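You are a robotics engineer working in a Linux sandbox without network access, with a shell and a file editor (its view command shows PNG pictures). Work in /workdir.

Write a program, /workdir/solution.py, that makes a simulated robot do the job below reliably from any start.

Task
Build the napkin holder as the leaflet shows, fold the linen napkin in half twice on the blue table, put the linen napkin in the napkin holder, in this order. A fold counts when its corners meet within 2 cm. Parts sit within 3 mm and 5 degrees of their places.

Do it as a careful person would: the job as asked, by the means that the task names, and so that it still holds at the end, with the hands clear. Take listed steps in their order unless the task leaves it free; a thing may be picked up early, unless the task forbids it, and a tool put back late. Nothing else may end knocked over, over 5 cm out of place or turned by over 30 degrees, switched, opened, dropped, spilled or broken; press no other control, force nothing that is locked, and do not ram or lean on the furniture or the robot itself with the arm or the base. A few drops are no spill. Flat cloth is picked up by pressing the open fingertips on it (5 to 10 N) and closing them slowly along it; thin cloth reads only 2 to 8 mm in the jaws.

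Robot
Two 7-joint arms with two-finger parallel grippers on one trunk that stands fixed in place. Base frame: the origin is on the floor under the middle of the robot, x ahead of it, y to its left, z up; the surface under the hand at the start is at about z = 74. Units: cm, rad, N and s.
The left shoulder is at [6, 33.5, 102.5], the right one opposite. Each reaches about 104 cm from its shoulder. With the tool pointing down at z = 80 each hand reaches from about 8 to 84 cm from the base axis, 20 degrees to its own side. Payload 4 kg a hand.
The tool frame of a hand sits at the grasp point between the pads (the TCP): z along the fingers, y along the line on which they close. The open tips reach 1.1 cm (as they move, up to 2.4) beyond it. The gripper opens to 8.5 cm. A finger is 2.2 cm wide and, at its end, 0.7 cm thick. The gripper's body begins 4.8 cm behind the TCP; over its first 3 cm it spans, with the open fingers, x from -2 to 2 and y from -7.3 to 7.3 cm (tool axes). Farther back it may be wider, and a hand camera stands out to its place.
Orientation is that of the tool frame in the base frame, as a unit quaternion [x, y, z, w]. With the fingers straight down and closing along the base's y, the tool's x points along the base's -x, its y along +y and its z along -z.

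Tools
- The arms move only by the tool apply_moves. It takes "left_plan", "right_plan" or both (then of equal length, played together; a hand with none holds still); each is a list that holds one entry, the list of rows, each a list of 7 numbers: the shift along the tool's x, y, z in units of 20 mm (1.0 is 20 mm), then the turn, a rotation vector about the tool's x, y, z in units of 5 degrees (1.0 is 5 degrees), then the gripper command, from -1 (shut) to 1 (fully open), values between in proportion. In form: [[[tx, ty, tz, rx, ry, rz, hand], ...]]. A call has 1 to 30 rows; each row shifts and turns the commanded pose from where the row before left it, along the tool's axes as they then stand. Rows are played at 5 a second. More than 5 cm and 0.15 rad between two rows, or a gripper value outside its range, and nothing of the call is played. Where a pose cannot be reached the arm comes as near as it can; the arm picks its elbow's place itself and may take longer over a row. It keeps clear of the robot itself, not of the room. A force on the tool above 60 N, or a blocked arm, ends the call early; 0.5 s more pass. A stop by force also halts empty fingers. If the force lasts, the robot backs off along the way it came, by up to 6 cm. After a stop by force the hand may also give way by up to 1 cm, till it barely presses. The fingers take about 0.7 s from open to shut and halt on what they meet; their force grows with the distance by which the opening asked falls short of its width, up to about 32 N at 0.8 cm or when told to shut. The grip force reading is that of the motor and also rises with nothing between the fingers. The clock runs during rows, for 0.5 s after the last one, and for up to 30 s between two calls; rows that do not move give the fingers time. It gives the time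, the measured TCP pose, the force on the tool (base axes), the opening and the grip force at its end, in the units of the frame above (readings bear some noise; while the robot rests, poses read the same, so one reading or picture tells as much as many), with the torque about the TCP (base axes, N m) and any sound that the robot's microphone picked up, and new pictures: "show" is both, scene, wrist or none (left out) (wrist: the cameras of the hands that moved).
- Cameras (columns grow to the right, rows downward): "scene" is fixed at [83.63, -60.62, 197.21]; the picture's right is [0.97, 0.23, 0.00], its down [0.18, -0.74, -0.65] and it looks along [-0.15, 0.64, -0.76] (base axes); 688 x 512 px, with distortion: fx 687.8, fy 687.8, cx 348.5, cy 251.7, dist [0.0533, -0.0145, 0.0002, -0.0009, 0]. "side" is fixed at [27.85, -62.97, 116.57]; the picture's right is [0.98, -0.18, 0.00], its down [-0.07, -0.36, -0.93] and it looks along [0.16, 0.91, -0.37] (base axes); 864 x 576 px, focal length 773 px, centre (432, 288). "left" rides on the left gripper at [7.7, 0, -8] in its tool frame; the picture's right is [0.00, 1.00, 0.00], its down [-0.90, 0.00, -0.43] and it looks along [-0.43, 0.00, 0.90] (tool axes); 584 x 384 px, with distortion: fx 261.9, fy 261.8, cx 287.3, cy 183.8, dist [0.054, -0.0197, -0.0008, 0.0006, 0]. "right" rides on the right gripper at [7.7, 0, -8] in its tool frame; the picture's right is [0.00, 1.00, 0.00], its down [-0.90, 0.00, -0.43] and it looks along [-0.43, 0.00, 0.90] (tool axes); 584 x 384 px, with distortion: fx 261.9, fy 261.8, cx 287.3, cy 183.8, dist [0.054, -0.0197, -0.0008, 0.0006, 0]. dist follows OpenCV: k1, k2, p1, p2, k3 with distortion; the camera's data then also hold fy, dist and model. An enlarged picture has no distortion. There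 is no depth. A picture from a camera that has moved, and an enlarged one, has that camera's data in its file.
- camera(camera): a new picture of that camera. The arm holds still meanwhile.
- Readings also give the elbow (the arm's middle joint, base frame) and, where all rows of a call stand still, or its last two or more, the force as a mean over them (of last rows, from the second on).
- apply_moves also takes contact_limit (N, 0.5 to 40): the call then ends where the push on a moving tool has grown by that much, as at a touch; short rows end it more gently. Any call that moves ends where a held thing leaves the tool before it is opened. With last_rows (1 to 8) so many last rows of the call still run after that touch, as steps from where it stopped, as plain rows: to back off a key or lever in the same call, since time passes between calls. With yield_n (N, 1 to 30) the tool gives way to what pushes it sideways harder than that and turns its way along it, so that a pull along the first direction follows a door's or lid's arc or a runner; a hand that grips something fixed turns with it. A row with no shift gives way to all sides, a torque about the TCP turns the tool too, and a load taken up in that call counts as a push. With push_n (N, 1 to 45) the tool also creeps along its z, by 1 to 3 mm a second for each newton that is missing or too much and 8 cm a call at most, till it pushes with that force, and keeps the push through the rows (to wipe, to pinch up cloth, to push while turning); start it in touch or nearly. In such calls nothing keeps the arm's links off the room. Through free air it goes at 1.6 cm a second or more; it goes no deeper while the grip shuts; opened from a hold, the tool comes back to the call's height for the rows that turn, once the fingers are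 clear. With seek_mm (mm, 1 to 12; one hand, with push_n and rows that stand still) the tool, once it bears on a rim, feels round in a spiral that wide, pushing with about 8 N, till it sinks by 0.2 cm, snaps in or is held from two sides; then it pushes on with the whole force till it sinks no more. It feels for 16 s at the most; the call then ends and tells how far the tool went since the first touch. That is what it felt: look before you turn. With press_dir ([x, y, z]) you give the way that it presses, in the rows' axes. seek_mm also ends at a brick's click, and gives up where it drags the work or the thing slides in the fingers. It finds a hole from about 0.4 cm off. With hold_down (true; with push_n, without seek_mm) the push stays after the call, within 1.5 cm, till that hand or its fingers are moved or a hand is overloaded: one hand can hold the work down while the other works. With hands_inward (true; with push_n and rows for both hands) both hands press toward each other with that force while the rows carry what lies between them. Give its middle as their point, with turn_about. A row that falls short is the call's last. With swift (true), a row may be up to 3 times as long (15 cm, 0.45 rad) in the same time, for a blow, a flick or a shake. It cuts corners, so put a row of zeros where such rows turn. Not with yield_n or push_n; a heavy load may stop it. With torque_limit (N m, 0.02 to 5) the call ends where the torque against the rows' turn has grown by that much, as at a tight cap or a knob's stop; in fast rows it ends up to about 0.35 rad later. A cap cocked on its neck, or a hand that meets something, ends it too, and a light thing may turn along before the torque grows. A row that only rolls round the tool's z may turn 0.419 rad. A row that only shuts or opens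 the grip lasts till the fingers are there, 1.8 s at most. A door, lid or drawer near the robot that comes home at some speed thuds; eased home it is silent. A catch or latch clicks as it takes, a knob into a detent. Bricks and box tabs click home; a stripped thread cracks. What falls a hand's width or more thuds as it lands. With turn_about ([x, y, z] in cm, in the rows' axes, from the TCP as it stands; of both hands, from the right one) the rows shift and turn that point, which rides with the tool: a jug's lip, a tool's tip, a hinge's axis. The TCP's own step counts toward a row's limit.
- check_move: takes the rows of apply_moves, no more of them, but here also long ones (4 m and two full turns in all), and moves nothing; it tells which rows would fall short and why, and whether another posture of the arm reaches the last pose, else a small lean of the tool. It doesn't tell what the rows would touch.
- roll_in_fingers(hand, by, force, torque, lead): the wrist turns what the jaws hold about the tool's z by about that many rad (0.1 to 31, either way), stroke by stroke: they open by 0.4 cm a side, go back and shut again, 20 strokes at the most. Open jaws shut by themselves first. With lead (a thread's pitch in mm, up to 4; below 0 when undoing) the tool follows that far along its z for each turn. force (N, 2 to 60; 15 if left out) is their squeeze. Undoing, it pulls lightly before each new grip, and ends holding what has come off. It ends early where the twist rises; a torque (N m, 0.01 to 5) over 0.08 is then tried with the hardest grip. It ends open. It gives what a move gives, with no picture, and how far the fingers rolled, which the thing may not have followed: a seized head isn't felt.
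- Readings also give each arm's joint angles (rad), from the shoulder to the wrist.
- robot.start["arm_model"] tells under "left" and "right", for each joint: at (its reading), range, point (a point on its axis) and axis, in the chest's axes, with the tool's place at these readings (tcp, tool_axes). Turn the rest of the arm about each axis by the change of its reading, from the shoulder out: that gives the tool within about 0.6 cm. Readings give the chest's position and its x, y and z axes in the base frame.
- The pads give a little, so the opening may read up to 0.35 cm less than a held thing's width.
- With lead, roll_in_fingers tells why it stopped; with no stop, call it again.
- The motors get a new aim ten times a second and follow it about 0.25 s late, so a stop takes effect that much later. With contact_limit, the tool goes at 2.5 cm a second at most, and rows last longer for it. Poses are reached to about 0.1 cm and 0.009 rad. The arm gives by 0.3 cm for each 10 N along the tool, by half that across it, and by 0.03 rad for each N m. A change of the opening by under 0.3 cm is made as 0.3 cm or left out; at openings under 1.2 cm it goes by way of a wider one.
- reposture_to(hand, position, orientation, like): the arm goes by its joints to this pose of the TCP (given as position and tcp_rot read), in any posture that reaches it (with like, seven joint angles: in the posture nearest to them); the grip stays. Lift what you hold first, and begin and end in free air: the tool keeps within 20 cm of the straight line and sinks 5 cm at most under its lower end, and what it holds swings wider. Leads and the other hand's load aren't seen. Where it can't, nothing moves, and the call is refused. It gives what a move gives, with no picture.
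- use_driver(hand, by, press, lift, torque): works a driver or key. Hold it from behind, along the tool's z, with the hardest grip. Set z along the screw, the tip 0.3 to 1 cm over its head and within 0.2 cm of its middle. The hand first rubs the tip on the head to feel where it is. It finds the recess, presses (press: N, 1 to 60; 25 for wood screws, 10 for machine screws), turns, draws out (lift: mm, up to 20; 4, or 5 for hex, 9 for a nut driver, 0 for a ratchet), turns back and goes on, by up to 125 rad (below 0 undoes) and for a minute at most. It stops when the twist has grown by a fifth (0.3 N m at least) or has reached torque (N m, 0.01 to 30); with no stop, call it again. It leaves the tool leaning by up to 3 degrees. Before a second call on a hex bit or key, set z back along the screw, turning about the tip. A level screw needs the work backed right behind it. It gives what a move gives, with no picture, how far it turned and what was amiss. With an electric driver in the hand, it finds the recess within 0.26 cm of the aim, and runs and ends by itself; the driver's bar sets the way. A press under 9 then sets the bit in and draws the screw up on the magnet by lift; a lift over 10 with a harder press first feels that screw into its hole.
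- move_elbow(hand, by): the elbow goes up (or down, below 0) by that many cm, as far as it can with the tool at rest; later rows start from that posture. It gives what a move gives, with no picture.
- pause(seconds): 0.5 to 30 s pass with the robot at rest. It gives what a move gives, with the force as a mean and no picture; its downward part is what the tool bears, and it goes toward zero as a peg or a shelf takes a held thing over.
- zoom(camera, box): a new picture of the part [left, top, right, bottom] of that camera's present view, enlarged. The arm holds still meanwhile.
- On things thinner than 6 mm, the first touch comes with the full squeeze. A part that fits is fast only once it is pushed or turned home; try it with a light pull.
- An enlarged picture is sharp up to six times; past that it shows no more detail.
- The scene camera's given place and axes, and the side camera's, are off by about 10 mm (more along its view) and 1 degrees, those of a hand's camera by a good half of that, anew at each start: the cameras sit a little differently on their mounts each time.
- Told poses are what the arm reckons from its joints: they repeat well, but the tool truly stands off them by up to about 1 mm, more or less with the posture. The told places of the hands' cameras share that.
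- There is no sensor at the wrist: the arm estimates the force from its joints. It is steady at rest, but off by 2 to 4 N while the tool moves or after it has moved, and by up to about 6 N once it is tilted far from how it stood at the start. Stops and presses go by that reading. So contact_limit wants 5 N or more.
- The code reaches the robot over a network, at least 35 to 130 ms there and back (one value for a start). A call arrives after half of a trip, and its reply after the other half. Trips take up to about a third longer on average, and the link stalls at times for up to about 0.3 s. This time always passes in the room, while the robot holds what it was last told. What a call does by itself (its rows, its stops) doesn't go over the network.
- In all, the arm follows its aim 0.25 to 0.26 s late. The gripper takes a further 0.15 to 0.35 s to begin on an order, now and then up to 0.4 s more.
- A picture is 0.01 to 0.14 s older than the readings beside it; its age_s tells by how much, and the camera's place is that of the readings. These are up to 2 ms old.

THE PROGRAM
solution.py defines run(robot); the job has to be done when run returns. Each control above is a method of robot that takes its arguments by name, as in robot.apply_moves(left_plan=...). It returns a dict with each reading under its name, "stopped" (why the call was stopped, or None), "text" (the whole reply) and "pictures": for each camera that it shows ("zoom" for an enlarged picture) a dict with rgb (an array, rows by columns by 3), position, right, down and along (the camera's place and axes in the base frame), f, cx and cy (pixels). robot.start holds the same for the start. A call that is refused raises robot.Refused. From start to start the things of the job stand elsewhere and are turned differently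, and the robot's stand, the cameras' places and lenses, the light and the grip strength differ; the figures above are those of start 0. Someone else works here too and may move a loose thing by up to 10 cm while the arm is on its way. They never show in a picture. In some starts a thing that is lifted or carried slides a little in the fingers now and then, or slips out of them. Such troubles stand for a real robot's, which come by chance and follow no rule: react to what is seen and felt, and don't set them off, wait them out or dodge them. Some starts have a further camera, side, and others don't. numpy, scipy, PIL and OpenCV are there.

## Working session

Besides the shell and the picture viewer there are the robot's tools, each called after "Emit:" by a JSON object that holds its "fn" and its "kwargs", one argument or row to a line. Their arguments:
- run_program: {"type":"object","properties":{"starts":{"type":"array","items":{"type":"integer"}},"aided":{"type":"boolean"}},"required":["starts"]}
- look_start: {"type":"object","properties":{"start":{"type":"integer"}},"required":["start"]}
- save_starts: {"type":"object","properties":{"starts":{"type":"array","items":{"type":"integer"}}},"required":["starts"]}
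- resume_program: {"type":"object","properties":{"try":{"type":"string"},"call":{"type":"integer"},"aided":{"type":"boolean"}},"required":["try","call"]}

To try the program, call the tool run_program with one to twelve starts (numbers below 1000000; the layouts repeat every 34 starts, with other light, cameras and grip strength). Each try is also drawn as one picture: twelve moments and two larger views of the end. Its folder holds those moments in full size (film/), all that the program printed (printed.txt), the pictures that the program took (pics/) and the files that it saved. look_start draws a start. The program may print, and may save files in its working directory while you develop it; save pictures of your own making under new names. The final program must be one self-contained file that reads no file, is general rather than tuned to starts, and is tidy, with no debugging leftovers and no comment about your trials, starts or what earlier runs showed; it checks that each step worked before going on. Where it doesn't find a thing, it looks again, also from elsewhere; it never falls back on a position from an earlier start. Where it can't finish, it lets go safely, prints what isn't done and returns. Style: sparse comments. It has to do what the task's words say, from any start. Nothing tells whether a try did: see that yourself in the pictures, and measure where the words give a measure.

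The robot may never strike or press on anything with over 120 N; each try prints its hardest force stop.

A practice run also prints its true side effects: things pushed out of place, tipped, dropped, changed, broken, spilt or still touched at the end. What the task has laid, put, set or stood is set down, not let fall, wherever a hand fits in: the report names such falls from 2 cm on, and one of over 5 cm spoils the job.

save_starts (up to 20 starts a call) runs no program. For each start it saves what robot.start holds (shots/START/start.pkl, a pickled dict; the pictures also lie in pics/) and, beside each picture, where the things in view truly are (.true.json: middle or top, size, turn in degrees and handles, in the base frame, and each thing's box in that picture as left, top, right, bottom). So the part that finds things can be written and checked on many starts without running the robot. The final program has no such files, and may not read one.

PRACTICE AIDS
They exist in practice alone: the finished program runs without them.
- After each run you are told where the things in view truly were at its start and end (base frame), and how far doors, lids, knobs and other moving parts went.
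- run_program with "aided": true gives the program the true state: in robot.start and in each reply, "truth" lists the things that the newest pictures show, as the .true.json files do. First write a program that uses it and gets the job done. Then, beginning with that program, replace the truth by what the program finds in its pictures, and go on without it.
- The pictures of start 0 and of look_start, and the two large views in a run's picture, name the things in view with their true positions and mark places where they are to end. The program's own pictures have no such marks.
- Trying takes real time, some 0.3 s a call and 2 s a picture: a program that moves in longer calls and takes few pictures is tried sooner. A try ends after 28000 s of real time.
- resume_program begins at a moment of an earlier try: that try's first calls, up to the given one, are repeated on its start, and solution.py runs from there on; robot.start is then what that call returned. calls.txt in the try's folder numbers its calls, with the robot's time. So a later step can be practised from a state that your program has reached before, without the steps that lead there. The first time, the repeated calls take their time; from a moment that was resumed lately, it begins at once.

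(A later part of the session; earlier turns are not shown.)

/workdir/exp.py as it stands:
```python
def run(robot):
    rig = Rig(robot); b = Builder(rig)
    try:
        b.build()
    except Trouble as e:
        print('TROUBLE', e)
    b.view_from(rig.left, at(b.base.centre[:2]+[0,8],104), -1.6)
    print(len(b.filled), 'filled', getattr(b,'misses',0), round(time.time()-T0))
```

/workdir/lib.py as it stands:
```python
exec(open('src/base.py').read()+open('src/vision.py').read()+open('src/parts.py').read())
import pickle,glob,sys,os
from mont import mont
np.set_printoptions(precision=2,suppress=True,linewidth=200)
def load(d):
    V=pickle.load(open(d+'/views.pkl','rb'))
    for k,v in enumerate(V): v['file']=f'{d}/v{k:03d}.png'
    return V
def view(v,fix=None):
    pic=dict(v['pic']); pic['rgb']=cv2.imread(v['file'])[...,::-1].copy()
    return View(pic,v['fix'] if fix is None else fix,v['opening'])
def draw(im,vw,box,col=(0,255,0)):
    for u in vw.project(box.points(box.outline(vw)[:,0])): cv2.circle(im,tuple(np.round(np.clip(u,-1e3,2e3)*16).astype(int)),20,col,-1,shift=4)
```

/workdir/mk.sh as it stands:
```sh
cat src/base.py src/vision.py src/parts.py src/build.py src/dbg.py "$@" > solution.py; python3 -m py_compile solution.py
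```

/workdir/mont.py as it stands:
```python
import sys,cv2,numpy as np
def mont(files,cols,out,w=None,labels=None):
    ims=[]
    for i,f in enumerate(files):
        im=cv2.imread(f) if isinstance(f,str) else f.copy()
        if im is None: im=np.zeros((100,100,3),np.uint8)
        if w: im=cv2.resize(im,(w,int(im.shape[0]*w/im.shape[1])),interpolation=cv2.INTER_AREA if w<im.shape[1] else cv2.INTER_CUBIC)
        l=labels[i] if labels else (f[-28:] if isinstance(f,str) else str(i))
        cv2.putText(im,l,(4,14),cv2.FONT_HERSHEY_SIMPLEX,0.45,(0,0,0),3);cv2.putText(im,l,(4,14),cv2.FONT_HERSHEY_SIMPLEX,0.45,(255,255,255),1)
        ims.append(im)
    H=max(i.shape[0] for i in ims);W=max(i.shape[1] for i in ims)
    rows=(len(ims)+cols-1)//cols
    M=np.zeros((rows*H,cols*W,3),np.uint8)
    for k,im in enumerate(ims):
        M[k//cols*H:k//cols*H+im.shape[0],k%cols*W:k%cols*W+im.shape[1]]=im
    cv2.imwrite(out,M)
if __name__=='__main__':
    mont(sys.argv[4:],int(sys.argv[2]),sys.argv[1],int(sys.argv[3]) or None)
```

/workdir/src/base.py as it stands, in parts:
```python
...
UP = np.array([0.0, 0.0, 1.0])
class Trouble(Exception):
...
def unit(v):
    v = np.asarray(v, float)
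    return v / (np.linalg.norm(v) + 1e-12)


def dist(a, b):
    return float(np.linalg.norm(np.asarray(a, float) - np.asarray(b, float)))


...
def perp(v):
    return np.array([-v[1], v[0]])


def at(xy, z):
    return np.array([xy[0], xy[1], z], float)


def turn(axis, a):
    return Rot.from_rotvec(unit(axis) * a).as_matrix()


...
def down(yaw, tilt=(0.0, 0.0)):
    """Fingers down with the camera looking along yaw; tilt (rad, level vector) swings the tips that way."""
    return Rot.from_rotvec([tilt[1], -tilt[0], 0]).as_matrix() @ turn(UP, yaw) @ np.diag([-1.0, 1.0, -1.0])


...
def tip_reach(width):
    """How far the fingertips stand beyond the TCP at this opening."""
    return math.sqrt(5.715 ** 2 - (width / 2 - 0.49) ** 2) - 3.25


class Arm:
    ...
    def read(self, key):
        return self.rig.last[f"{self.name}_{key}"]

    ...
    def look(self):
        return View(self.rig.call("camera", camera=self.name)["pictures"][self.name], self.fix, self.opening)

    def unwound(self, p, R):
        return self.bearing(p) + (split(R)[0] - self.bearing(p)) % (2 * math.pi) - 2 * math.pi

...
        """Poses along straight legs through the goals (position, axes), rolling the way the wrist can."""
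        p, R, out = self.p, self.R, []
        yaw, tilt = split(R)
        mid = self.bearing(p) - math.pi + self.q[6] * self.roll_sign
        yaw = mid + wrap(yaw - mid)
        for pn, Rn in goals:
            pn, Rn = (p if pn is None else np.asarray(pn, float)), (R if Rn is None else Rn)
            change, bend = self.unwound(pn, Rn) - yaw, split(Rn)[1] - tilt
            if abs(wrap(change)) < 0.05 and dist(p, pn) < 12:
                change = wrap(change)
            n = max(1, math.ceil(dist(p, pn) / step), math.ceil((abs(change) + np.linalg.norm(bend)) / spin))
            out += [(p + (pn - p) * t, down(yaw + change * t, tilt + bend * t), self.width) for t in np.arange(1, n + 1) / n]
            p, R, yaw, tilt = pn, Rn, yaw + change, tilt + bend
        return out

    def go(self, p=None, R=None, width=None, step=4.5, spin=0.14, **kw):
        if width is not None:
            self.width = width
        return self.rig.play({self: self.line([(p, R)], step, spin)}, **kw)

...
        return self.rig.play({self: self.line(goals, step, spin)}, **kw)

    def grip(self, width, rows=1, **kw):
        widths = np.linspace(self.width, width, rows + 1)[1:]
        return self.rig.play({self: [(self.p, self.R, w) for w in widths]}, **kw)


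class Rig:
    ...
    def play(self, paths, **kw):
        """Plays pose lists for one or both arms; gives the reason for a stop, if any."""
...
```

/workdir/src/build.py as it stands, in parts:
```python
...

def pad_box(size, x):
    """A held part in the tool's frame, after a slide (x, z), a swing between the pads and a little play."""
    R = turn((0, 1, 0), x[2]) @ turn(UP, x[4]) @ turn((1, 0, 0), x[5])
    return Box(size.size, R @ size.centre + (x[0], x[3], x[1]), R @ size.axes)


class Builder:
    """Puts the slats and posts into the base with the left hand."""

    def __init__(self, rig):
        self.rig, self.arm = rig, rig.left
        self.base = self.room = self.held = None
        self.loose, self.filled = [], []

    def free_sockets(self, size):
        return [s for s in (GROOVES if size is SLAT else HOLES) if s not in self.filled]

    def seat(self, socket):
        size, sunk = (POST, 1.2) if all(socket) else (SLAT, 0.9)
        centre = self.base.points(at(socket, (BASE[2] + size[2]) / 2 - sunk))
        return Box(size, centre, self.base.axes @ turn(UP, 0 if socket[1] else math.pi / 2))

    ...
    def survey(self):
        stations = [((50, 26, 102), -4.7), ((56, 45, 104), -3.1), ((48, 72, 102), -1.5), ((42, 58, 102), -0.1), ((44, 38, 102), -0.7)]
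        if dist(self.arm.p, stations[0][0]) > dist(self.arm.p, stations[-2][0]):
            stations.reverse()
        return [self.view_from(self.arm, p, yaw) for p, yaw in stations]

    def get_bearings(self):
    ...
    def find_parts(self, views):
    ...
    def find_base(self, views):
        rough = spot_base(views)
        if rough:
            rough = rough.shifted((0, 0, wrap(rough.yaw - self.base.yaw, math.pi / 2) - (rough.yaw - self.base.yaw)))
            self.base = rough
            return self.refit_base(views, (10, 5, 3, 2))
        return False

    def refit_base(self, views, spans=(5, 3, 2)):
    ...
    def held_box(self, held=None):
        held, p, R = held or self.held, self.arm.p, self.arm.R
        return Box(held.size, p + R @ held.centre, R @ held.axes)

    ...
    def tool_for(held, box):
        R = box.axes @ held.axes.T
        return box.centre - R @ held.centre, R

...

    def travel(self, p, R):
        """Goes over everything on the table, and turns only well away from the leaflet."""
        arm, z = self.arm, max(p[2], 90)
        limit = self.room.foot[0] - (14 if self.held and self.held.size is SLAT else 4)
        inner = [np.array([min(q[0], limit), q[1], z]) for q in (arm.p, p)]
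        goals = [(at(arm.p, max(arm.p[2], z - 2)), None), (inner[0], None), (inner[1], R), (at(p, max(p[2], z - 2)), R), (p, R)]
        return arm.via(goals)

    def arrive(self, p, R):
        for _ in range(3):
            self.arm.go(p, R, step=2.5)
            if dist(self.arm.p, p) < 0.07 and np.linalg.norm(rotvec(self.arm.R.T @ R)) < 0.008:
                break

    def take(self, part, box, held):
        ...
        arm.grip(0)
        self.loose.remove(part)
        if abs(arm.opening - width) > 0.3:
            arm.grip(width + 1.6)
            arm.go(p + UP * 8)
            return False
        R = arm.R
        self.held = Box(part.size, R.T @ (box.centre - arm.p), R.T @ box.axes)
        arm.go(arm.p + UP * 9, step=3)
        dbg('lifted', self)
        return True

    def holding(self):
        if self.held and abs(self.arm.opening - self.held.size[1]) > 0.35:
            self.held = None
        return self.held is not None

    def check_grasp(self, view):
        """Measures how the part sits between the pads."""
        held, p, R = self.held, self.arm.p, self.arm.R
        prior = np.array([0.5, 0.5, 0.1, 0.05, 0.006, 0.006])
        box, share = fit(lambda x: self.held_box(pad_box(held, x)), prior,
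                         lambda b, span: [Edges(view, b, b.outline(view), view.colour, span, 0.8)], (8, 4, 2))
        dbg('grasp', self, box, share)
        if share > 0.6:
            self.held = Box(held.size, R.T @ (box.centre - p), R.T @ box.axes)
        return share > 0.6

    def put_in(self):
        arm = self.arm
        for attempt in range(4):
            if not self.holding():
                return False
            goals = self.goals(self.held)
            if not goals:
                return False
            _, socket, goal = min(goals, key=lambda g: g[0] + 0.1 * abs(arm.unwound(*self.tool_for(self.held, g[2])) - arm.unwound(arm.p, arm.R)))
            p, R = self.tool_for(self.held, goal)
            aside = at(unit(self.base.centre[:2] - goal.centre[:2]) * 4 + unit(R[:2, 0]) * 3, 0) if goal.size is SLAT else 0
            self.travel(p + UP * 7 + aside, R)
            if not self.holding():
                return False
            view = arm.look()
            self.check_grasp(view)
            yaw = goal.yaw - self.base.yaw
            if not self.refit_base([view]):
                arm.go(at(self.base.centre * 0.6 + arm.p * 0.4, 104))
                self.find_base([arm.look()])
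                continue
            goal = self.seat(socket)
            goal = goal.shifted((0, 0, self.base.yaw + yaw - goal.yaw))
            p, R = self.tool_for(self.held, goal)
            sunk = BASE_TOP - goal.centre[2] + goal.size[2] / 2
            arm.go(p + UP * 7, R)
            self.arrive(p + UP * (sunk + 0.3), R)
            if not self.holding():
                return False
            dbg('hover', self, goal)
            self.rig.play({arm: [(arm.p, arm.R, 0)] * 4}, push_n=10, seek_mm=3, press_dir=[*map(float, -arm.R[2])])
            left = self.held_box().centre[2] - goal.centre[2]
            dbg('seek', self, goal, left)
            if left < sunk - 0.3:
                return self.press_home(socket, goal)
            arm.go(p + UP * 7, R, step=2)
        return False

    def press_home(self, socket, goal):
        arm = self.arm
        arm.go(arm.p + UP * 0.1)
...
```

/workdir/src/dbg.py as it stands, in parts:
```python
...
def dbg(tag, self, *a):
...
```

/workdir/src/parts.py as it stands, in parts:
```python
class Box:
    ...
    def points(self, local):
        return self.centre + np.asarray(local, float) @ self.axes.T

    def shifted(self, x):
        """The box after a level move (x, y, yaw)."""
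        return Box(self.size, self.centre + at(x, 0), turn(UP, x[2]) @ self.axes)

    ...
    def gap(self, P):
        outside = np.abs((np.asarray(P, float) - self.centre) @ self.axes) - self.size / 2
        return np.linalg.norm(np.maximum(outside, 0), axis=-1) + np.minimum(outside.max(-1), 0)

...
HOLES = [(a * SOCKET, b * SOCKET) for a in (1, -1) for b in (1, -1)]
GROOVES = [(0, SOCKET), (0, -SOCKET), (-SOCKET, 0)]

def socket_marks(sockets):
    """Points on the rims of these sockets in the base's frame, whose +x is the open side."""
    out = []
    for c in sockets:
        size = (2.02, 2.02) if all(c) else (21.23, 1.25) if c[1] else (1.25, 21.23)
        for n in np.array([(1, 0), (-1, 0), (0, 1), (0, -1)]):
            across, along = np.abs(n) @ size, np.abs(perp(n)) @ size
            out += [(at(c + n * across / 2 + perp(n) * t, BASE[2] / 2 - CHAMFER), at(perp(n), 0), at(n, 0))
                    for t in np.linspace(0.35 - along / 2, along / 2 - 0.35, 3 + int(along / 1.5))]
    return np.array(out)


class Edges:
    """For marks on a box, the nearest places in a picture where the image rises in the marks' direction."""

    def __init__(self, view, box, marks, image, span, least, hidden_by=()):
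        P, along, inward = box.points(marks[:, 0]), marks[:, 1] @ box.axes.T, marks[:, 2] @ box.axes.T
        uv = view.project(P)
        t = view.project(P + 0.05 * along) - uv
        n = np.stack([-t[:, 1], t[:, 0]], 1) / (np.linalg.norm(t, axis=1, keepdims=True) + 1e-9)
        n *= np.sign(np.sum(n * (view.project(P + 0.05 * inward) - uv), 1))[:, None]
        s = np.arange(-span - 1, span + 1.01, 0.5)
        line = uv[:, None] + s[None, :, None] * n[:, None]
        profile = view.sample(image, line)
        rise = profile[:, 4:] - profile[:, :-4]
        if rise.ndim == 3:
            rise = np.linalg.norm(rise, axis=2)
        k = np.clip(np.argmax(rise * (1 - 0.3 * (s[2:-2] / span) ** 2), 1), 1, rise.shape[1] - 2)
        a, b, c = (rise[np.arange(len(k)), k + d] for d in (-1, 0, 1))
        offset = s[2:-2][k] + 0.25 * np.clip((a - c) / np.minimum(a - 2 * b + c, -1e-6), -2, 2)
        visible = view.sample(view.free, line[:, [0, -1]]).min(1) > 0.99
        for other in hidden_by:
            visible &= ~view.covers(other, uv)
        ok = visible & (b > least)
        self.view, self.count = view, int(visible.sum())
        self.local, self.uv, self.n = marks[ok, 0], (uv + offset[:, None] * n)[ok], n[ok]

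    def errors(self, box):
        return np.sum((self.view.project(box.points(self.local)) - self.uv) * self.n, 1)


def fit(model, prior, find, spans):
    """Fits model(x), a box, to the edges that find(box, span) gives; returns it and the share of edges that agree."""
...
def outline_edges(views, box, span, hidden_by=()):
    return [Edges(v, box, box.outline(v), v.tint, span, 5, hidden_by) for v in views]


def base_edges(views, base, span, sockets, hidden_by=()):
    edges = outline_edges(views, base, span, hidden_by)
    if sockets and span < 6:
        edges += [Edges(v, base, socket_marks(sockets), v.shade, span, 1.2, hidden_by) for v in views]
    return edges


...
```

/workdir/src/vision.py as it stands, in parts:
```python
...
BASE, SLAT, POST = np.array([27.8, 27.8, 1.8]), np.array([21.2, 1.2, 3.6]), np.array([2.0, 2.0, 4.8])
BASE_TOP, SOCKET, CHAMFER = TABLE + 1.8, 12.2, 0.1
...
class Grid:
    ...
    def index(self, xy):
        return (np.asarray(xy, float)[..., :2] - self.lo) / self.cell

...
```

View /workdir/v/a.jpg

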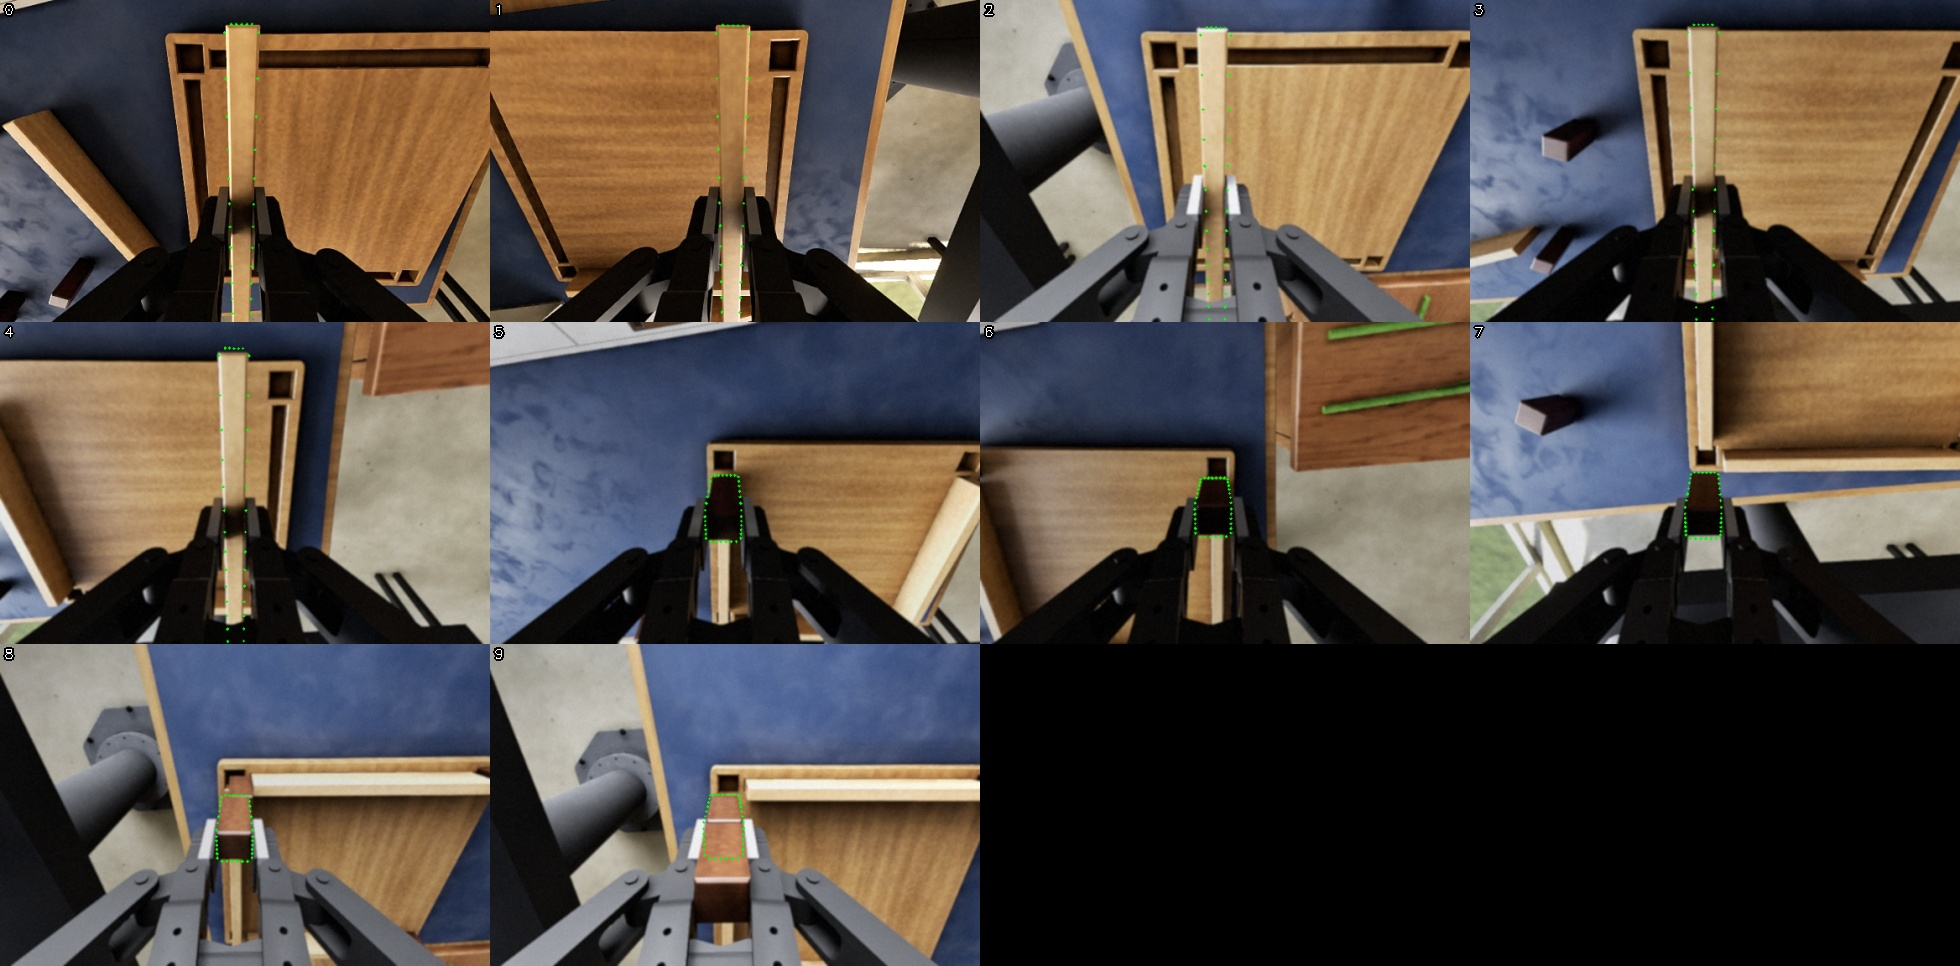

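```bash
cd /workdir && python3 - <<'E'
s=open('src/base.py').read()
s=s.replace('''    def line(self, goals, step=4.5, spin=0.14):
        """Poses along straight legs through the goals (position, axes), rolling the way the wrist can."""''','''    def line(self, goals, step=4.5, spin=0.14, level=False):
        """Poses along straight legs through the goals, rolling the way the wrist can; level keeps a held thing level."""''')
s=s.replace('''            out += [(p + (pn - p) * t, down(yaw + change * t, tilt + bend * t), self.width) for t in np.arange(1, n + 1) / n]
''','''            for t in np.arange(1, n + 1) / n:
                lean = tilt + bend * t
                if level:
                    lean = (1 - t) * spun(tilt, change * t) + t * spun(tilt + bend, change * (t - 1))
                out.append((p + (pn - p) * t, down(yaw + change * t, lean), self.width))
''')
s=s.replace('''def at(xy, z):''','''def spun(v, a):
    return np.asarray(v) * math.cos(a) + perp(v) * math.sin(a)


def at(xy, z):''')
s=s.replace('''    def via(self, goals, step=4.5, spin=0.14, **kw):
        return self.rig.play({self: self.line(goals, step, spin)}, **kw)''','''    def via(self, goals, step=4.5, spin=0.14, level=False, **kw):
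        return self.rig.play({self: self.line(goals, step, spin, level)}, **kw)''')
s=s.replace('''            pn, Rn = (p if pn is None else np.asarray(pn, float)), (R if Rn is None else Rn)
''','''            pn, Rn = (p if pn is None else np.asarray(pn, float)), (R if Rn is None else Rn)
            if out and dist(p, pn) < 0.2 and np.allclose(R, Rn):
                continue
''')
s=s.replace('''    def grip(self''','''    def push(self, force, rows=4, **kw):
        return self.rig.play({self: [(self.p, self.R, self.width)] * rows}, push_n=force, press_dir=[*map(float, -self.R[2])], **kw)

    def grip(self''')
open('src/base.py','w').write(s)

s=open('src/parts.py').read()
s=s.replace('''    edges = outline_edges(views, base, span, hidden_by)
    if sockets and span < 6:
        edges += [Edges(v, base, socket_marks(sockets), v.shade, span, 1.2, hidden_by) for v in views]
    return edges
''','''    if span > 5:
        return outline_edges(views, base, span, hidden_by)
    return [Edges(v, base, top_marks(sockets), v.shade, span, 1.2, hidden_by) for v in views]
''')
a=s.index('def socket_marks'); b=s.index('class Edges')
s=s[:a]+'''def top_marks(sockets):
    """Points on the rims of the base and of these sockets, in the base's frame, whose +x is the open side."""
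    out = []
    for c in [(0, 0)] + sockets:
        size = (2.02, 2.02) if all(c) else (21.23, 1.25) if c[1] else (1.25, 21.23) if c[0] else BASE[:2]
        for n in np.array([(1, 0), (-1, 0), (0, 1), (0, -1)]):
            across, along = np.abs(n) @ size, np.abs(perp(n)) @ size
            out += [(at(c + n * across / 2 + perp(n) * t, BASE[2] / 2 - CHAMFER), at(perp(n), 0), at(n if any(c) else -n, 0))
                    for t in np.linspace(0.35 - along / 2, along / 2 - 0.35, 5 + int(along / 2))]
    return np.array(out)


'''+s[b:]
open('src/parts.py','w').write(s)

s=open('src/build.py').read()
a=s.index('def pad_box'); b=s.index('class Builder'); s=s[:a]+s[b:]
a=s.index('    def travel(self'); b=s.index('    def arrive')
s=s[:a]+'''    def travel(self, p, R):
        """Goes over everything on the table, and turns only well away from the leaflet."""
        arm, z = self.arm, max(p[2], 86)
        limit = self.room.foot[0] - (14 if self.held and self.held.size is SLAT else 4)
        start, end = (np.array([min(q[0], limit), q[1], z]) for q in (arm.p, p))
        return arm.via([(at(arm.p, max(arm.p[2], z)), None), (start, None), (end, R), (at(p, z), R), (p, R)], level=True)

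'''+s[b:]
s=s.replace("        arm.go(arm.p + UP * 9, step=3)\n","        self.origin = box\n        arm.go(arm.p + UP * 7.5, step=2.5)\n")
a=s.index('    def check_grasp')
s=s[:a]+'''    def put_in(self):
        arm = self.arm
        for _ in range(3):
            goals = self.goals(self.held) if self.holding() else []
            if not goals:
                return False
            roll = arm.unwound(arm.p, arm.R)
            _, socket, goal = min(goals, key=lambda g: g[0] + 0.1 * abs(arm.unwound(*self.tool_for(self.held, g[2])) - roll))
            p, R = self.tool_for(self.held, goal)
            aside = at(unit(self.base.centre[:2] - goal.centre[:2]) * 4 + unit(R[:2, 0]) * 3, 0) if goal.size is SLAT else 0
            self.travel(p + UP * 7 + aside, R)
            if not self.holding():
                return False
            yaw = goal.yaw - self.base.yaw
            if self.refit_base([arm.look()]):
                goal = self.seat(socket)
                return self.insert(socket, goal.shifted((0, 0, self.base.yaw + yaw - goal.yaw)))
            arm.go(at(self.base.centre * 0.6 + arm.p * 0.4, 102))
            self.find_base([arm.look()])
        return False

    def insert(self, socket, goal):
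        arm = self.arm
        p, R = self.tool_for(self.held, goal)
        sunk = BASE_TOP - goal.centre[2] + goal.size[2] / 2
        arm.go(p + UP * 7, R)
        self.arrive(p + UP * 3.2, R)
        dbg('hover', self, goal)
        if not self.holding():
            return False
        arm.via([(p + UP * (sunk + 0.3), R)] + [(p + UP * z, R) for z in np.arange(sunk + 0.1, -0.2, -0.21)], step=0.45, contact_limit=12)
        dbg('seek', self, goal)
        if arm.p[2] - p[2] > sunk - 0.35 and self.holding():
            arm.push(10, seek_mm=3.5)
            dbg('seek', self, goal)
        if arm.p[2] - p[2] > sunk - 0.3 or not self.holding():
            arm.go(p + UP * 7, step=2)
            return False
        return self.press_home(socket, self.held_box(), goal)

    def press_home(self, socket, part, goal):
        """Lets go, and presses with the shut fingertips, whose height then tells whether the part is home."""
        arm, R = self.arm, self.arm.R
        arm.go(arm.p + UP * 0.1, width=goal.size[1] + 0.9)
        self.held = None
        lowest = R[:, 2] * tip_reach(0) + R[:, 0] * np.clip(-R[2, 0] * 8, -0.9, 0.9)
        p = at(part.centre, goal.centre[2] + goal.size[2] / 2) - lowest
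        arm.via([(arm.p + UP * 3.2, None), (p + UP * 2.2, R)])
        arm.go(p + UP * 1.4, R, width=0)
        arm.go(p - UP * 0.9, R, step=0.3, contact_limit=7)
        arm.push(20)
        proud = arm.p[2] - p[2]
        dbg('press', self, goal, proud)
        arm.go(arm.p + UP * 5)
        if abs(proud) < 0.3:
            self.filled.append(socket)
        return abs(proud) < 0.3

    def set_down(self, box):
        arm = self.arm
        p, R = self.tool_for(self.held, box)
        self.travel(p + UP * 7.5, R)
        arm.go(p + UP * 3, R)
        arm.go(p - UP * 0.6, R, step=0.4, contact_limit=9)
        arm.grip(box.size[1] + 1.6, rows=3)
        self.held = None
        arm.go(arm.p + UP * 7)
        self.loose.append(box)

    def build(self):
        self.get_bearings()
        for _ in range(20):
            size = SLAT if self.free_sockets(SLAT) else POST
            if not self.free_sockets(size):
                return
            plan = self.plan([b for b in self.loose if b.size is size])
            if not (plan and self.take(*plan) and self.put_in()):
                dbg('failed', self)
                self.misses = getattr(self, 'misses', 0) + 1
                if self.holding():
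                    self.set_down(self.origin)
                else:
                    self.find_parts(self.survey())
                if self.misses > 2: break
        raise Trouble("the holder is not complete")
'''
s=s.replace('''        self.base = self.room = self.held = None''','''        self.base = self.room = self.held = self.origin = None''')
open('src/build.py','w').write(s)
E
cat > t3.py <<'E'
from lib import *
# base refit check on stored hover views
E=[]
for d in sorted(glob.glob('runs/014*')):
    o=[]
    for k,v in enumerate(load(d)):
        if 'held' in v:
            size,c,A=v['held']; h=Box(size,v['p']+v['R']@c,v['R']@A); vw=view(v)
            t=[t for t in v['truth'] if 'centre' in t and t['name']=='napkin holder'][0]
            b=Box(BASE,np.array(t['centre'])+[0.15,-0.15,0],turn(UP,math.radians(t['yaw']-90)))
            hid=[Box(np.array(u['size']),u['centre'],turn(UP,math.radians(u['yaw']))) for u in v['truth'] if u['name'] in('side slat','corner post') and b.gap(u['centre'])<2]
            so=[s for s in HOLES+GROOVES if all(dist(b.points(at(s,0))[:2],u.centre[:2])>2 for u in hid)]
            f,sh=fit(b.shifted,np.array([1,1,0.05]),lambda b,sp:base_edges([vw],b,sp,so,hid+[h]),(5,3,2))
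            e=f.centre-t['centre']; o.append(f"{e[0]:.2f},{e[1]:.2f}({sh:.2f})")
    print(d[-7:],' '.join(o))
E
python3 t3.py
```

```text
_start0 0.01,-0.09(1.00) -0.05,-0.09(1.00) 0.07,0.07(1.00) -0.04,-0.04(1.00) -0.06,-0.05(1.00) -0.00,-0.09(1.00) -0.20,-0.13(0.97)
start15 0.06,0.12(1.00) -0.07,0.01(0.99) 0.08,0.08(0.94) -0.03,0.20(0.91) 0.02,0.22(0.85) 0.00,0.20(0.93) 0.15,0.15(1.00)
start16 -0.09,0.07(0.99) -0.09,0.07(0.98) -0.00,0.01(1.00) -0.05,0.08(1.00) -0.02,0.07(0.93) -0.01,0.06(1.00) -0.12,0.09(1.00)
start19 -0.11,0.16(0.99) 0.03,0.12(0.98) 0.02,-0.03(0.96) 0.02,0.00(0.99) -0.06,-0.01(0.95) 0.05,0.00(1.00) -0.03,0.10(0.97) -0.03,0.22(0.94) -0.09,-0.32(0.69)
start23 -0.04,0.02(0.91) 0.00,0.01(0.92) 0.06,0.03(1.00) 0.04,0.05(1.00) 0.03,0.06(0.95) 0.40,0.20(0.76) 0.09,0.06(1.00)
start27 -0.01,0.10(1.00) 0.04,0.07(0.99) -0.02,0.02(1.00) -0.02,0.12(1.00) 0.00,0.18(0.98) -0.07,0.01(0.96) 0.09,0.09(1.00)
start28 -0.02,0.12(0.94) 0.00,0.02(0.98) 0.01,-0.01(0.89) 0.06,-0.03(0.93) 0.01,-0.06(0.81) 0.07,0.02(0.93) 0.10,0.52(0.69) 0.10,0.32(0.86)
_start3 -0.06,0.07(0.96) -0.04,0.05(0.96) 0.02,-0.01(1.00) -0.07,0.02(0.97) -0.07,-0.04(1.00) 0.33,-0.19(0.92) 0.00,-0.12(0.82)
```

```bash
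cd /workdir && sh mk.sh exp.py && ls runs/007_start0/pics runs/012_start0/pics runs/011_start0/pics | head -60
```

```text
runs/007_start0/pics:
162_left.json
162_left.png
162_scene.json
162_scene.png
164_left.json
164_left.png
172_side.json
172_side.png
173_scene.json
173_scene.png
179_right.json
179_right.png
180_scene.json
180_scene.png
181_side.json
181_side.png
182_scene.json
182_scene.png
185_left.json
185_left.png

runs/011_start0/pics:
200_side.json
200_side.png
203_zoom.json
203_zoom.png
207_zoom.json
207_zoom.png
210_zoom.json
210_zoom.png
213_zoom.json
213_zoom.png

runs/012_start0/pics:
215_zoom.json
215_zoom.png
218_zoom.json
218_zoom.png
228_left.json
228_left.png
237_left.json
237_left.png
```

Emit:
{"fn": "run_program", "kwargs": {
  "starts": [0,28,31,25,13,9,20,33,40,45],
  "aided": true
}}

```text
start 0: the program ran to its end; ended at 244 s after 153 calls; force stops 0; side effects: none; picture: runs/015_start0/film.png
truly, at the start (base frame, cm): napkin holder middle [56.6, 6.3, 74.9], turned -6.0 degrees; corner post middle [38.2, 51.1, 76.4], turned 84.0 degrees; corner post middle [47.1, 35.6, 76.4], turned -125.0 degrees; corner post middle [53.5, 60.1, 76.4], turned 125.0 degrees; corner post middle [42.2, 47.5, 76.4], turned -111.0 degrees; side slat middle [56.8, 28.4, 75.8], turned -163.0 degrees; side slat middle [47.7, 41.4, 75.8], turned 179.0 degrees; side slat middle [65.4, 47.4, 75.8], turned -89.0 degrees; linen napkin middle [57.0, 71.2, 76.2], its own corners [[57.9, 68.5, 74.6], [64.5, 63.5, 74.9], [65.4, 71.6, 77.6], [42.3, 77.5, 74.2]], 24% lying open; blue table top [68.5, 49.0, 74.0], turned 180.0 degrees; napkin holder top [56.6, 6.3, 75.8], turned -6.0 degrees
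truly, at the end (base frame, cm): napkin holder middle [56.6, 6.3, 74.9], turned -6.0 degrees; corner post middle [43.2, -4.6, 77.0], turned 84.0 degrees; corner post middle [70.1, 17.1, 77.0], turned 174.0 degrees; corner post middle [67.5, -7.2, 77.0], turned 84.0 degrees; corner post middle [45.8, 19.7, 77.0], turned -96.0 degrees; side slat middle [68.7, 4.9, 76.7], turned -96.0 degrees; side slat middle [58.0, 18.4, 76.7], turned 174.0 degrees; side slat middle [44.5, 7.5, 76.7], turned -96.0 degrees; linen napkin middle [57.0, 71.2, 76.2], its own corners [[57.9, 68.5, 74.6], [64.5, 63.5, 74.9], [65.4, 71.6, 77.6], [42.3, 77.5, 74.2]], 24% lying open; blue table top [68.5, 49.0, 74.0], turned 180.0 degrees; napkin holder top [56.6, 6.3, 75.8], turned -6.0 degrees
7 filled 0 283

start 28: the program ran to its end; ended at 295 s after 169 calls; force stops 0; side effects: none; picture: runs/015_start28/film.png
truly, at the start (base frame, cm): napkin holder middle [52.6, 3.4, 74.9], turned 85.0 degrees; corner post middle [61.9, 59.2, 76.4], turned 17.0 degrees; corner post middle [41.6, 27.3, 76.4], turned 25.0 degrees; corner post middle [59.5, 23.3, 76.4], turned -21.0 degrees; corner post middle [46.3, 29.7, 76.4], turned 143.0 degrees; side slat middle [45.2, 43.3, 75.8], turned -78.0 degrees; side slat middle [60.7, 38.1, 75.8], turned -123.0 degrees; side slat middle [37.7, 57.2, 75.8], turned 80.0 degrees; linen napkin middle [54.7, 71.0, 76.0], its own corners [[56.5, 67.1, 74.1], [63.3, 64.0, 74.9], [61.3, 74.0, 76.3], [41.0, 74.4, 74.1]], 22% lying open; blue table top [68.5, 44.0, 74.0], turned 180.0 degrees; napkin holder top [52.6, 3.4, 75.8], turned 85.0 degrees
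truly, at the end (base frame, cm): napkin holder middle [52.2, 3.6, 74.9], turned 83.0 degrees; corner post middle [38.7, -7.1, 77.0], turned -7.0 degrees; corner post middle [41.5, 17.1, 77.0], turned -7.0 degrees; corner post middle [62.9, -9.9, 77.0], turned -7.0 degrees; corner post middle [46.3, 29.7, 76.4], turned 143.0 degrees; side slat middle [53.6, 15.7, 76.7], turned -7.0 degrees; side slat middle [50.8, -8.5, 76.7], turned 173.0 degrees; side slat middle [40.1, 5.0, 76.7], turned 83.0 degrees; linen napkin middle [54.7, 71.0, 76.0], its own corners [[56.5, 67.1, 74.1], [63.3, 64.0, 74.9], [61.3, 74.0, 76.3], [41.0, 74.4, 74.1]], 22% lying open; blue table top [68.5, 44.0, 74.0], turned 180.0 degrees; napkin holder top [52.2, 3.6, 75.8], turned 83.0 degrees; leaflet middle [85.2, 26.6, 87.3], turned -85.0 degrees
truly, parts that move: radio volume knob turns from 0 (shut) to 270 (open) degrees: 0 at the start, 0 to 0 on the way, 0 at the end
TROUBLE the holder is not complete
6 filled 3 318

start 31: the program ran to its end; ended at 189 s after 109 calls; force stops 0; side effects: none; picture: runs/015_start31/film.png
truly, at the start (base frame, cm): napkin holder middle [47.4, 19.9, 74.9], turned -88.0 degrees; corner post middle [36.0, 55.2, 76.4], turned -133.0 degrees; corner post middle [34.8, 64.1, 76.4], turned -40.0 degrees; corner post middle [55.3, 43.4, 76.4], turned 180.0 degrees; corner post middle [43.2, 47.9, 76.4], turned -112.0 degrees; side slat middle [38.0, 69.6, 75.8], turned 4.0 degrees; side slat middle [30.0, 51.3, 75.8], turned 88.0 degrees; side slat middle [53.2, 57.2, 75.8], turned 52.0 degrees; linen napkin middle [44.7, 81.0, 76.0], its own corners [[46.5, 77.1, 74.1], [53.3, 74.0, 74.9], [51.3, 84.0, 76.3], [31.0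, 84.4, 74.1]], 22% lying open; blue table top [58.5, 54.0, 74.0], turned 180.0 degrees; napkin holder top [47.4, 19.9, 75.8], turned -88.0 degrees
truly, at the end (base frame, cm): napkin holder middle [47.2, 19.9, 74.9], turned -88.0 degrees; corner post middle [36.0, 55.2, 76.4], turned -133.0 degrees; corner post middle [34.8, 64.1, 76.4], turned -40.0 degrees; corner post middle [55.3, 43.4, 76.4], turned 180.0 degrees; corner post middle [43.2, 47.9, 76.4], turned -112.0 degrees; side slat middle [48.0, 4.4, 75.5], turned 2.0 degrees; side slat middle [59.4, 20.2, 76.7], turned 92.0 degrees; side slat middle [47.6, 7.7, 76.7], turned 2.0 degrees; linen napkin middle [44.7, 81.0, 76.0], its own corners [[46.5, 77.1, 74.1], [53.3, 74.0, 74.9], [51.3, 84.0, 76.3], [31.0, 84.4, 74.1]], 22% lying open; blue table top [58.5, 54.0, 74.0], turned 180.0 degrees; napkin holder top [47.2, 19.9, 75.8], turned -88.0 degrees; leaflet middle [76.6, 46.5, 87.3], turned -89.0 degrees
TROUBLE the holder is not complete
2 filled 3 220

start 25: the program ran to its end; ended at 239 s after 161 calls; force stops 0; side effects: none; picture: runs/015_start25/film.png
truly, at the start (base frame, cm): napkin holder middle [52.5, 7.8, 74.9], turned 92.0 degrees; corner post middle [69.0, 63.0, 76.4], turned 11.0 degrees; corner post middle [49.6, 50.2, 76.4], turned 30.0 degrees; corner post middle [49.1, 63.2, 76.4], turned -106.0 degrees; corner post middle [54.6, 54.0, 76.4], turned 4.0 degrees; side slat middle [47.1, 30.9, 75.8], turned 177.0 degrees; side slat middle [62.5, 39.7, 75.8], turned -92.0 degrees; side slat middle [69.3, 43.3, 75.8], turned 100.0 degrees; linen napkin middle [59.2, 75.6, 76.3], its own corners [[60.0, 72.8, 74.1], [66.2, 68.7, 74.1], [68.3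, 74.2, 77.5], [45.7, 83.7, 74.1]], 23% lying open; blue table top [68.5, 49.0, 74.0], turned 180.0 degrees; napkin holder top [52.5, 7.8, 75.8], turned 92.0 degrees
truly, at the end (base frame, cm): napkin holder middle [52.5, 7.8, 74.9], turned 92.0 degrees; corner post middle [65.2, -3.8, 77.0], turned 2.0 degrees; corner post middle [40.9, -4.9, 77.0], turned 2.0 degrees; corner post middle [39.8, 19.5, 77.0], turned -88.0 degrees; corner post middle [64.2, 20.6, 77.0], turned 3.0 degrees; side slat middle [52.0, 20.0, 76.7], turned -177.0 degrees; side slat middle [40.3, 7.3, 76.7], turned -87.0 degrees; side slat middle [53.0, -4.3, 76.7], turned -178.0 degrees; linen napkin middle [59.2, 75.6, 76.3], its own corners [[60.0, 72.8, 74.1], [66.2, 68.7, 74.1], [68.3, 74.2, 77.5], [45.7, 83.7, 74.1]], 23% lying open; blue table top [68.5, 49.0, 74.0], turned 180.0 degrees; napkin holder top [52.5, 7.8, 75.8], turned 92.0 degrees
7 filled 0 287

start 13: the program ran to its end; ended at 269 s after 167 calls; force stops 0; side effects: none; picture: runs/015_start13/film.png
truly, at the start (base frame, cm): napkin holder middle [53.9, 18.4, 74.9], turned 4.0 degrees; corner post middle [48.6, 65.4, 76.4], turned -29.0 degrees; corner post middle [41.6, 49.1, 76.4], turned -176.0 degrees; corner post middle [44.8, 37.0, 76.4], turned -172.0 degrees; corner post middle [45.2, 54.5, 76.4], turned 30.0 degrees; side slat middle [51.6, 45.5, 75.8], turned -82.0 degrees; side slat middle [60.7, 45.5, 75.8], turned -105.0 degrees; side slat middle [66.4, 60.6, 75.8], turned 90.0 degrees; linen napkin middle [55.6, 78.3, 76.1], its own corners [[57.9, 75.5, 74.5], [64.0, 72.2, 75.1], [58.6, 79.4, 78.7], [41.8, 85.1, 74.3]], 25% lying open; blue table top [68.5, 49.0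, 74.0], turned 180.0 degrees; napkin holder top [53.9, 18.4, 75.8], turned 4.0 degrees
truly, at the end (base frame, cm): napkin holder middle [53.6, 18.4, 74.9], turned 4.0 degrees; corner post middle [64.9, 31.5, 77.0], turned 5.0 degrees; corner post middle [42.4, 5.3, 77.0], turned -176.0 degrees; corner post middle [66.7, 7.2, 77.0], turned -175.0 degrees; corner post middle [40.5, 29.7, 77.0], turned 94.0 degrees; side slat middle [65.8, 19.3, 76.7], turned -86.0 degrees; side slat middle [52.7, 30.6, 76.7], turned -176.0 degrees; side slat middle [41.4, 17.5, 76.7], turned 94.0 degrees; linen napkin middle [55.6, 78.3, 76.1], its own corners [[57.9, 75.5, 74.5], [64.0, 72.2, 75.1], [58.6, 79.4, 78.7], [41.8, 85.1, 74.3]], 25% lying open; blue table top [68.5, 49.0, 74.0], turned 180.0 degrees; napkin holder top [53.6, 18.4, 75.8], turned 4.0 degrees; leaflet middle [88.4, 44.1, 87.3], turned -99.0 degrees
7 filled 1 328

start 9: the program ran to its end; ended at 219 s after 156 calls; force stops 0; side effects: none; picture: runs/015_start9/film.png
truly, at the start (base frame, cm): napkin holder middle [51.3, 14.3, 74.9], turned -86.0 degrees; corner post middle [53.4, 65.8, 76.4], turned -126.0 degrees; corner post middle [61.0, 38.8, 76.4], turned -100.0 degrees; corner post middle [55.8, 39.5, 76.4], turned -35.0 degrees; corner post middle [41.5, 55.5, 76.4], turned 61.0 degrees; side slat middle [55.1, 53.9, 75.8], turned -2.0 degrees; side slat middle [59.9, 34.0, 75.8], turned 179.0 degrees; side slat middle [58.8, 46.2, 75.8], turned -16.0 degrees; linen napkin middle [53.6, 87.6, 76.1], its own corners [[55.6, 84.3, 74.1], [63.0, 84.3, 74.7], [58.3, 90.6, 78.7], [38.9, 92.5, 74.1]], 25% lying open; blue table top [68.5, 54.0, 74.0], turned 180.0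 degrees; napkin holder top [51.3, 14.3, 75.8], turned -86.0 degrees
truly, at the end (base frame, cm): napkin holder middle [51.3, 14.3, 74.9], turned -86.0 degrees; corner post middle [64.4, 3.0, 77.0], turned -86.0 degrees; corner post middle [40.1, 1.2, 77.0], turned -86.0 degrees; corner post middle [62.6, 27.4, 77.0], turned 6.0 degrees; corner post middle [38.2, 25.6, 77.0], turned 94.0 degrees; side slat middle [50.4, 26.5, 76.7], turned 4.0 degrees; side slat middle [52.2, 2.1, 76.7], turned -176.0 degrees; side slat middle [63.5, 15.2, 76.7], turned -86.0 degrees; linen napkin middle [53.6, 87.6, 76.1], its own corners [[55.6, 84.3, 74.1], [63.0, 84.3, 74.7], [58.3, 90.6, 78.7], [38.9, 92.5, 74.1]], 25% lying open; blue table top [68.5, 54.0, 74.0], turned 180.0 degrees; napkin holder top [51.3, 14.3, 75.8], turned -86.0 degrees
7 filled 0 251

start 20: the program ran to its end; ended at 251 s after 159 calls; force stops 0; side effects: none; picture: runs/015_start20/film.png
truly, at the start (base frame, cm): napkin holder middle [55.3, 9.0, 74.9], turned -80.0 degrees; corner post middle [39.3, 31.2, 76.4], turned 121.0 degrees; corner post middle [41.5, 37.0, 76.4], turned 162.0 degrees; corner post middle [44.7, 42.6, 76.4], turned -137.0 degrees; corner post middle [38.1, 51.0, 76.4], turned -76.0 degrees; side slat middle [69.9, 40.4, 75.8], turned -92.0 degrees; side slat middle [55.8, 43.8, 75.8], turned 66.0 degrees; side slat middle [63.2, 38.9, 75.8], turned -92.0 degrees; linen napkin middle [55.9, 71.8, 75.9], its own corners [[58.5, 69.6, 74.3], [65.6, 66.3, 74.6], [62.7, 72.4, 78.8], [41.2, 76.6, 74.4]], 24% lying open; blue table top [68.5, 44.0, 74.0], turned -180.0 degrees; napkin holder top [55.3, 9.0, 75.8], turned -80.0 degrees
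truly, at the end (base frame, cm): napkin holder middle [55.3, 9.0, 74.9], turned -81.0 degrees; corner post middle [45.2, -5.1, 77.0], turned 100.0 degrees; corner post middle [65.3, 23.0, 77.0], turned -171.0 degrees; corner post middle [69.3, -1.0, 77.0], turned -170.0 degrees; corner post middle [41.2, 19.0, 77.0], turned -80.0 degrees; side slat middle [53.2, 21.0, 76.7], turned -170.0 degrees; side slat middle [57.2, -3.0, 76.7], turned 10.0 degrees; side slat middle [67.3, 11.0, 76.7], turned -80.0 degrees; linen napkin middle [55.9, 71.8, 75.9], its own corners [[58.5, 69.6, 74.3], [65.6, 66.3, 74.6], [62.7, 72.4, 78.8], [41.2, 76.6, 74.4]], 24% lying open; blue table top [68.5, 44.0, 74.0], turned -180.0 degrees; napkin holder top [55.3, 9.0, 75.8], turned -81.0 degrees; leaflet middle [88.9, 32.7, 87.3], turned -81.0 degrees
7 filled 0 309

start 33: the program ran to its end; ended at 280 s after 178 calls; force stops 0; side effects: none; picture: runs/015_start33/film.png
truly, at the start (base frame, cm): napkin holder middle [53.6, 3.5, 74.9], turned 15.0 degrees; corner post middle [39.9, 31.8, 76.4], turned -111.0 degrees; corner post middle [50.4, 59.3, 76.4], turned 177.0 degrees; corner post middle [51.1, 28.2, 76.4], turned -33.0 degrees; corner post middle [47.6, 38.5, 76.4], turned -146.0 degrees; side slat middle [55.0, 46.3, 75.8], turned -95.0 degrees; side slat middle [61.7, 36.5, 75.8], turned -97.0 degrees; side slat middle [67.7, 45.1, 75.8], turned -99.0 degrees; linen napkin middle [57.6, 72.1, 75.8], its own corners [[59.8, 70.4, 74.9], [65.8, 66.8, 75.0], [54.2, 63.5, 74.1], [45.7, 81.2, 74.3]], 28% lying open; blue table top [68.5, 44.0, 74.0], turned 180.0 degrees; napkin holder top [53.6, 3.5, 75.8], turned 15.0 degrees
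truly, at the end (base frame, cm): napkin holder middle [53.6, 3.5, 74.9], turned 15.0 degrees; corner post middle [62.3, 18.4, 77.0], turned -76.0 degrees; corner post middle [44.8, -11.4, 77.0], turned -165.0 degrees; corner post middle [38.7, 12.2, 77.0], turned -76.0 degrees; corner post middle [68.4, -5.2, 77.0], turned -165.0 degrees; side slat middle [65.3, 6.6, 76.7], turned -75.0 degrees; side slat middle [41.8, 0.4, 76.7], turned -75.0 degrees; side slat middle [50.5, 15.3, 76.7], turned -165.0 degrees; linen napkin middle [57.6, 72.1, 75.8], its own corners [[59.8, 70.4, 74.9], [65.8, 66.8, 75.0], [54.2, 63.5, 74.1], [45.7, 81.2, 74.3]], 28% lying open; blue table top [68.5, 44.0, 74.0], turned 180.0 degrees; napkin holder top [53.6, 3.5, 75.8], turned 15.0 degrees
7 filled 1 315

start 40: the program ran to its end; ended at 142 s after 85 calls; force stops 0; side effects: none; picture: runs/015_start40/film.png
truly, at the start (base frame, cm): napkin holder middle [51.8, 17.3, 74.9], turned -84.0 degrees; corner post middle [63.3, 48.8, 76.4], turned -51.0 degrees; corner post middle [42.4, 39.5, 76.4], turned 111.0 degrees; corner post middle [39.4, 52.4, 76.4], turned 115.0 degrees; corner post middle [50.9, 60.3, 76.4], turned -66.0 degrees; side slat middle [54.7, 50.3, 75.8], turned -90.0 degrees; side slat middle [58.9, 48.3, 75.8], turned -87.0 degrees; side slat middle [68.1, 51.6, 75.8], turned -89.0 degrees; linen napkin middle [55.5, 79.4, 76.3], its own corners [[56.3, 76.5, 74.6], [62.4, 73.0, 74.5], [63.6, 78.4, 77.0], [43.5, 88.2, 74.3]], 22% lying open; blue table top [68.5, 49.0, 74.0], turned 180.0 degrees; napkin holder top [51.8, 17.3, 75.8], turned -84.0 degrees
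truly, at the end (base frame, cm): napkin holder middle [51.8, 17.3, 74.9], turned -84.0 degrees; corner post middle [63.3, 48.8, 76.4], turned -51.0 degrees; corner post middle [42.4, 39.5, 76.4], turned 111.0 degrees; corner post middle [39.4, 52.4, 76.4], turned 115.0 degrees; corner post middle [49.6, 59.9, 76.4], turned -94.0 degrees; side slat middle [53.5, 50.3, 74.6], turned -91.0 degrees; side slat middle [57.3, 51.5, 74.6], turned -92.0 degrees; side slat middle [64.0, 18.6, 76.7], turned -84.0 degrees; linen napkin middle [55.5, 79.4, 76.3], its own corners [[56.3, 76.5, 74.6], [62.4, 73.0, 74.5], [63.6, 78.4, 77.0], [43.5, 88.2, 74.3]], 22% lying open; blue table top [68.5, 49.0, 74.0], turned 180.0 degrees; napkin holder top [51.8, 17.3, 75.8], turned -84.0 degrees; leaflet middle [84.9, 44.1, 87.3], turned -89.0 degrees
TROUBLE the holder is not complete
1 filled 3 149

start 45: the program ran to its end; ended at 267 s after 156 calls; force stops 0; side effects: none; picture: runs/015_start45/film.png
truly, at the start (base frame, cm): napkin holder middle [54.1, 8.8, 74.9], turned -109.0 degrees; corner post middle [64.4, 29.9, 76.4], turned -43.0 degrees; corner post middle [52.3, 29.5, 76.4], turned -153.0 degrees; corner post middle [71.2, 39.2, 76.4], turned 159.0 degrees; corner post middle [51.0, 42.6, 76.4], turned 15.0 degrees; side slat middle [44.8, 44.3, 75.8], turned -104.0 degrees; side slat middle [61.4, 46.7, 75.8], turned 77.0 degrees; side slat middle [58.0, 62.2, 75.8], turned -2.0 degrees; linen napkin middle [54.7, 76.0, 76.0], its own corners [[56.5, 72.1, 74.1], [63.3, 69.0, 74.9], [61.3, 79.0, 76.3], [41.0, 79.4, 74.1]], 22% lying open; blue table top [68.5, 49.0, 74.0], turned 180.0 degrees; napkin holder top [54.1, 8.8, 75.8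], turned -109.0 degrees
truly, at the end (base frame, cm): napkin holder middle [53.5, 9.2, 74.9], turned -108.0 degrees; corner post middle [45.6, 24.5, 77.0], turned -18.0 degrees; corner post middle [61.4, -6.2, 77.0], turned -108.0 degrees; corner post middle [38.2, 1.3, 77.0], turned 162.0 degrees; corner post middle [68.9, 17.1, 77.0], turned -18.0 degrees; side slat middle [65.1, 5.4, 76.7], turned -108.0 degrees; side slat middle [57.2, 20.8, 76.7], turned 162.0 degrees; side slat middle [49.8, -2.4, 76.7], turned -18.0 degrees; linen napkin middle [54.7, 76.0, 76.0], its own corners [[56.5, 72.1, 74.1], [63.3, 69.0, 74.9], [61.3, 79.0, 76.3], [41.0, 79.4, 74.1]], 22% lying open; blue table top [68.5, 49.0, 74.0], turned 180.0 degrees; napkin holder top [53.5, 9.2, 75.8], turned -108.0 degrees
7 filled 0 305
```

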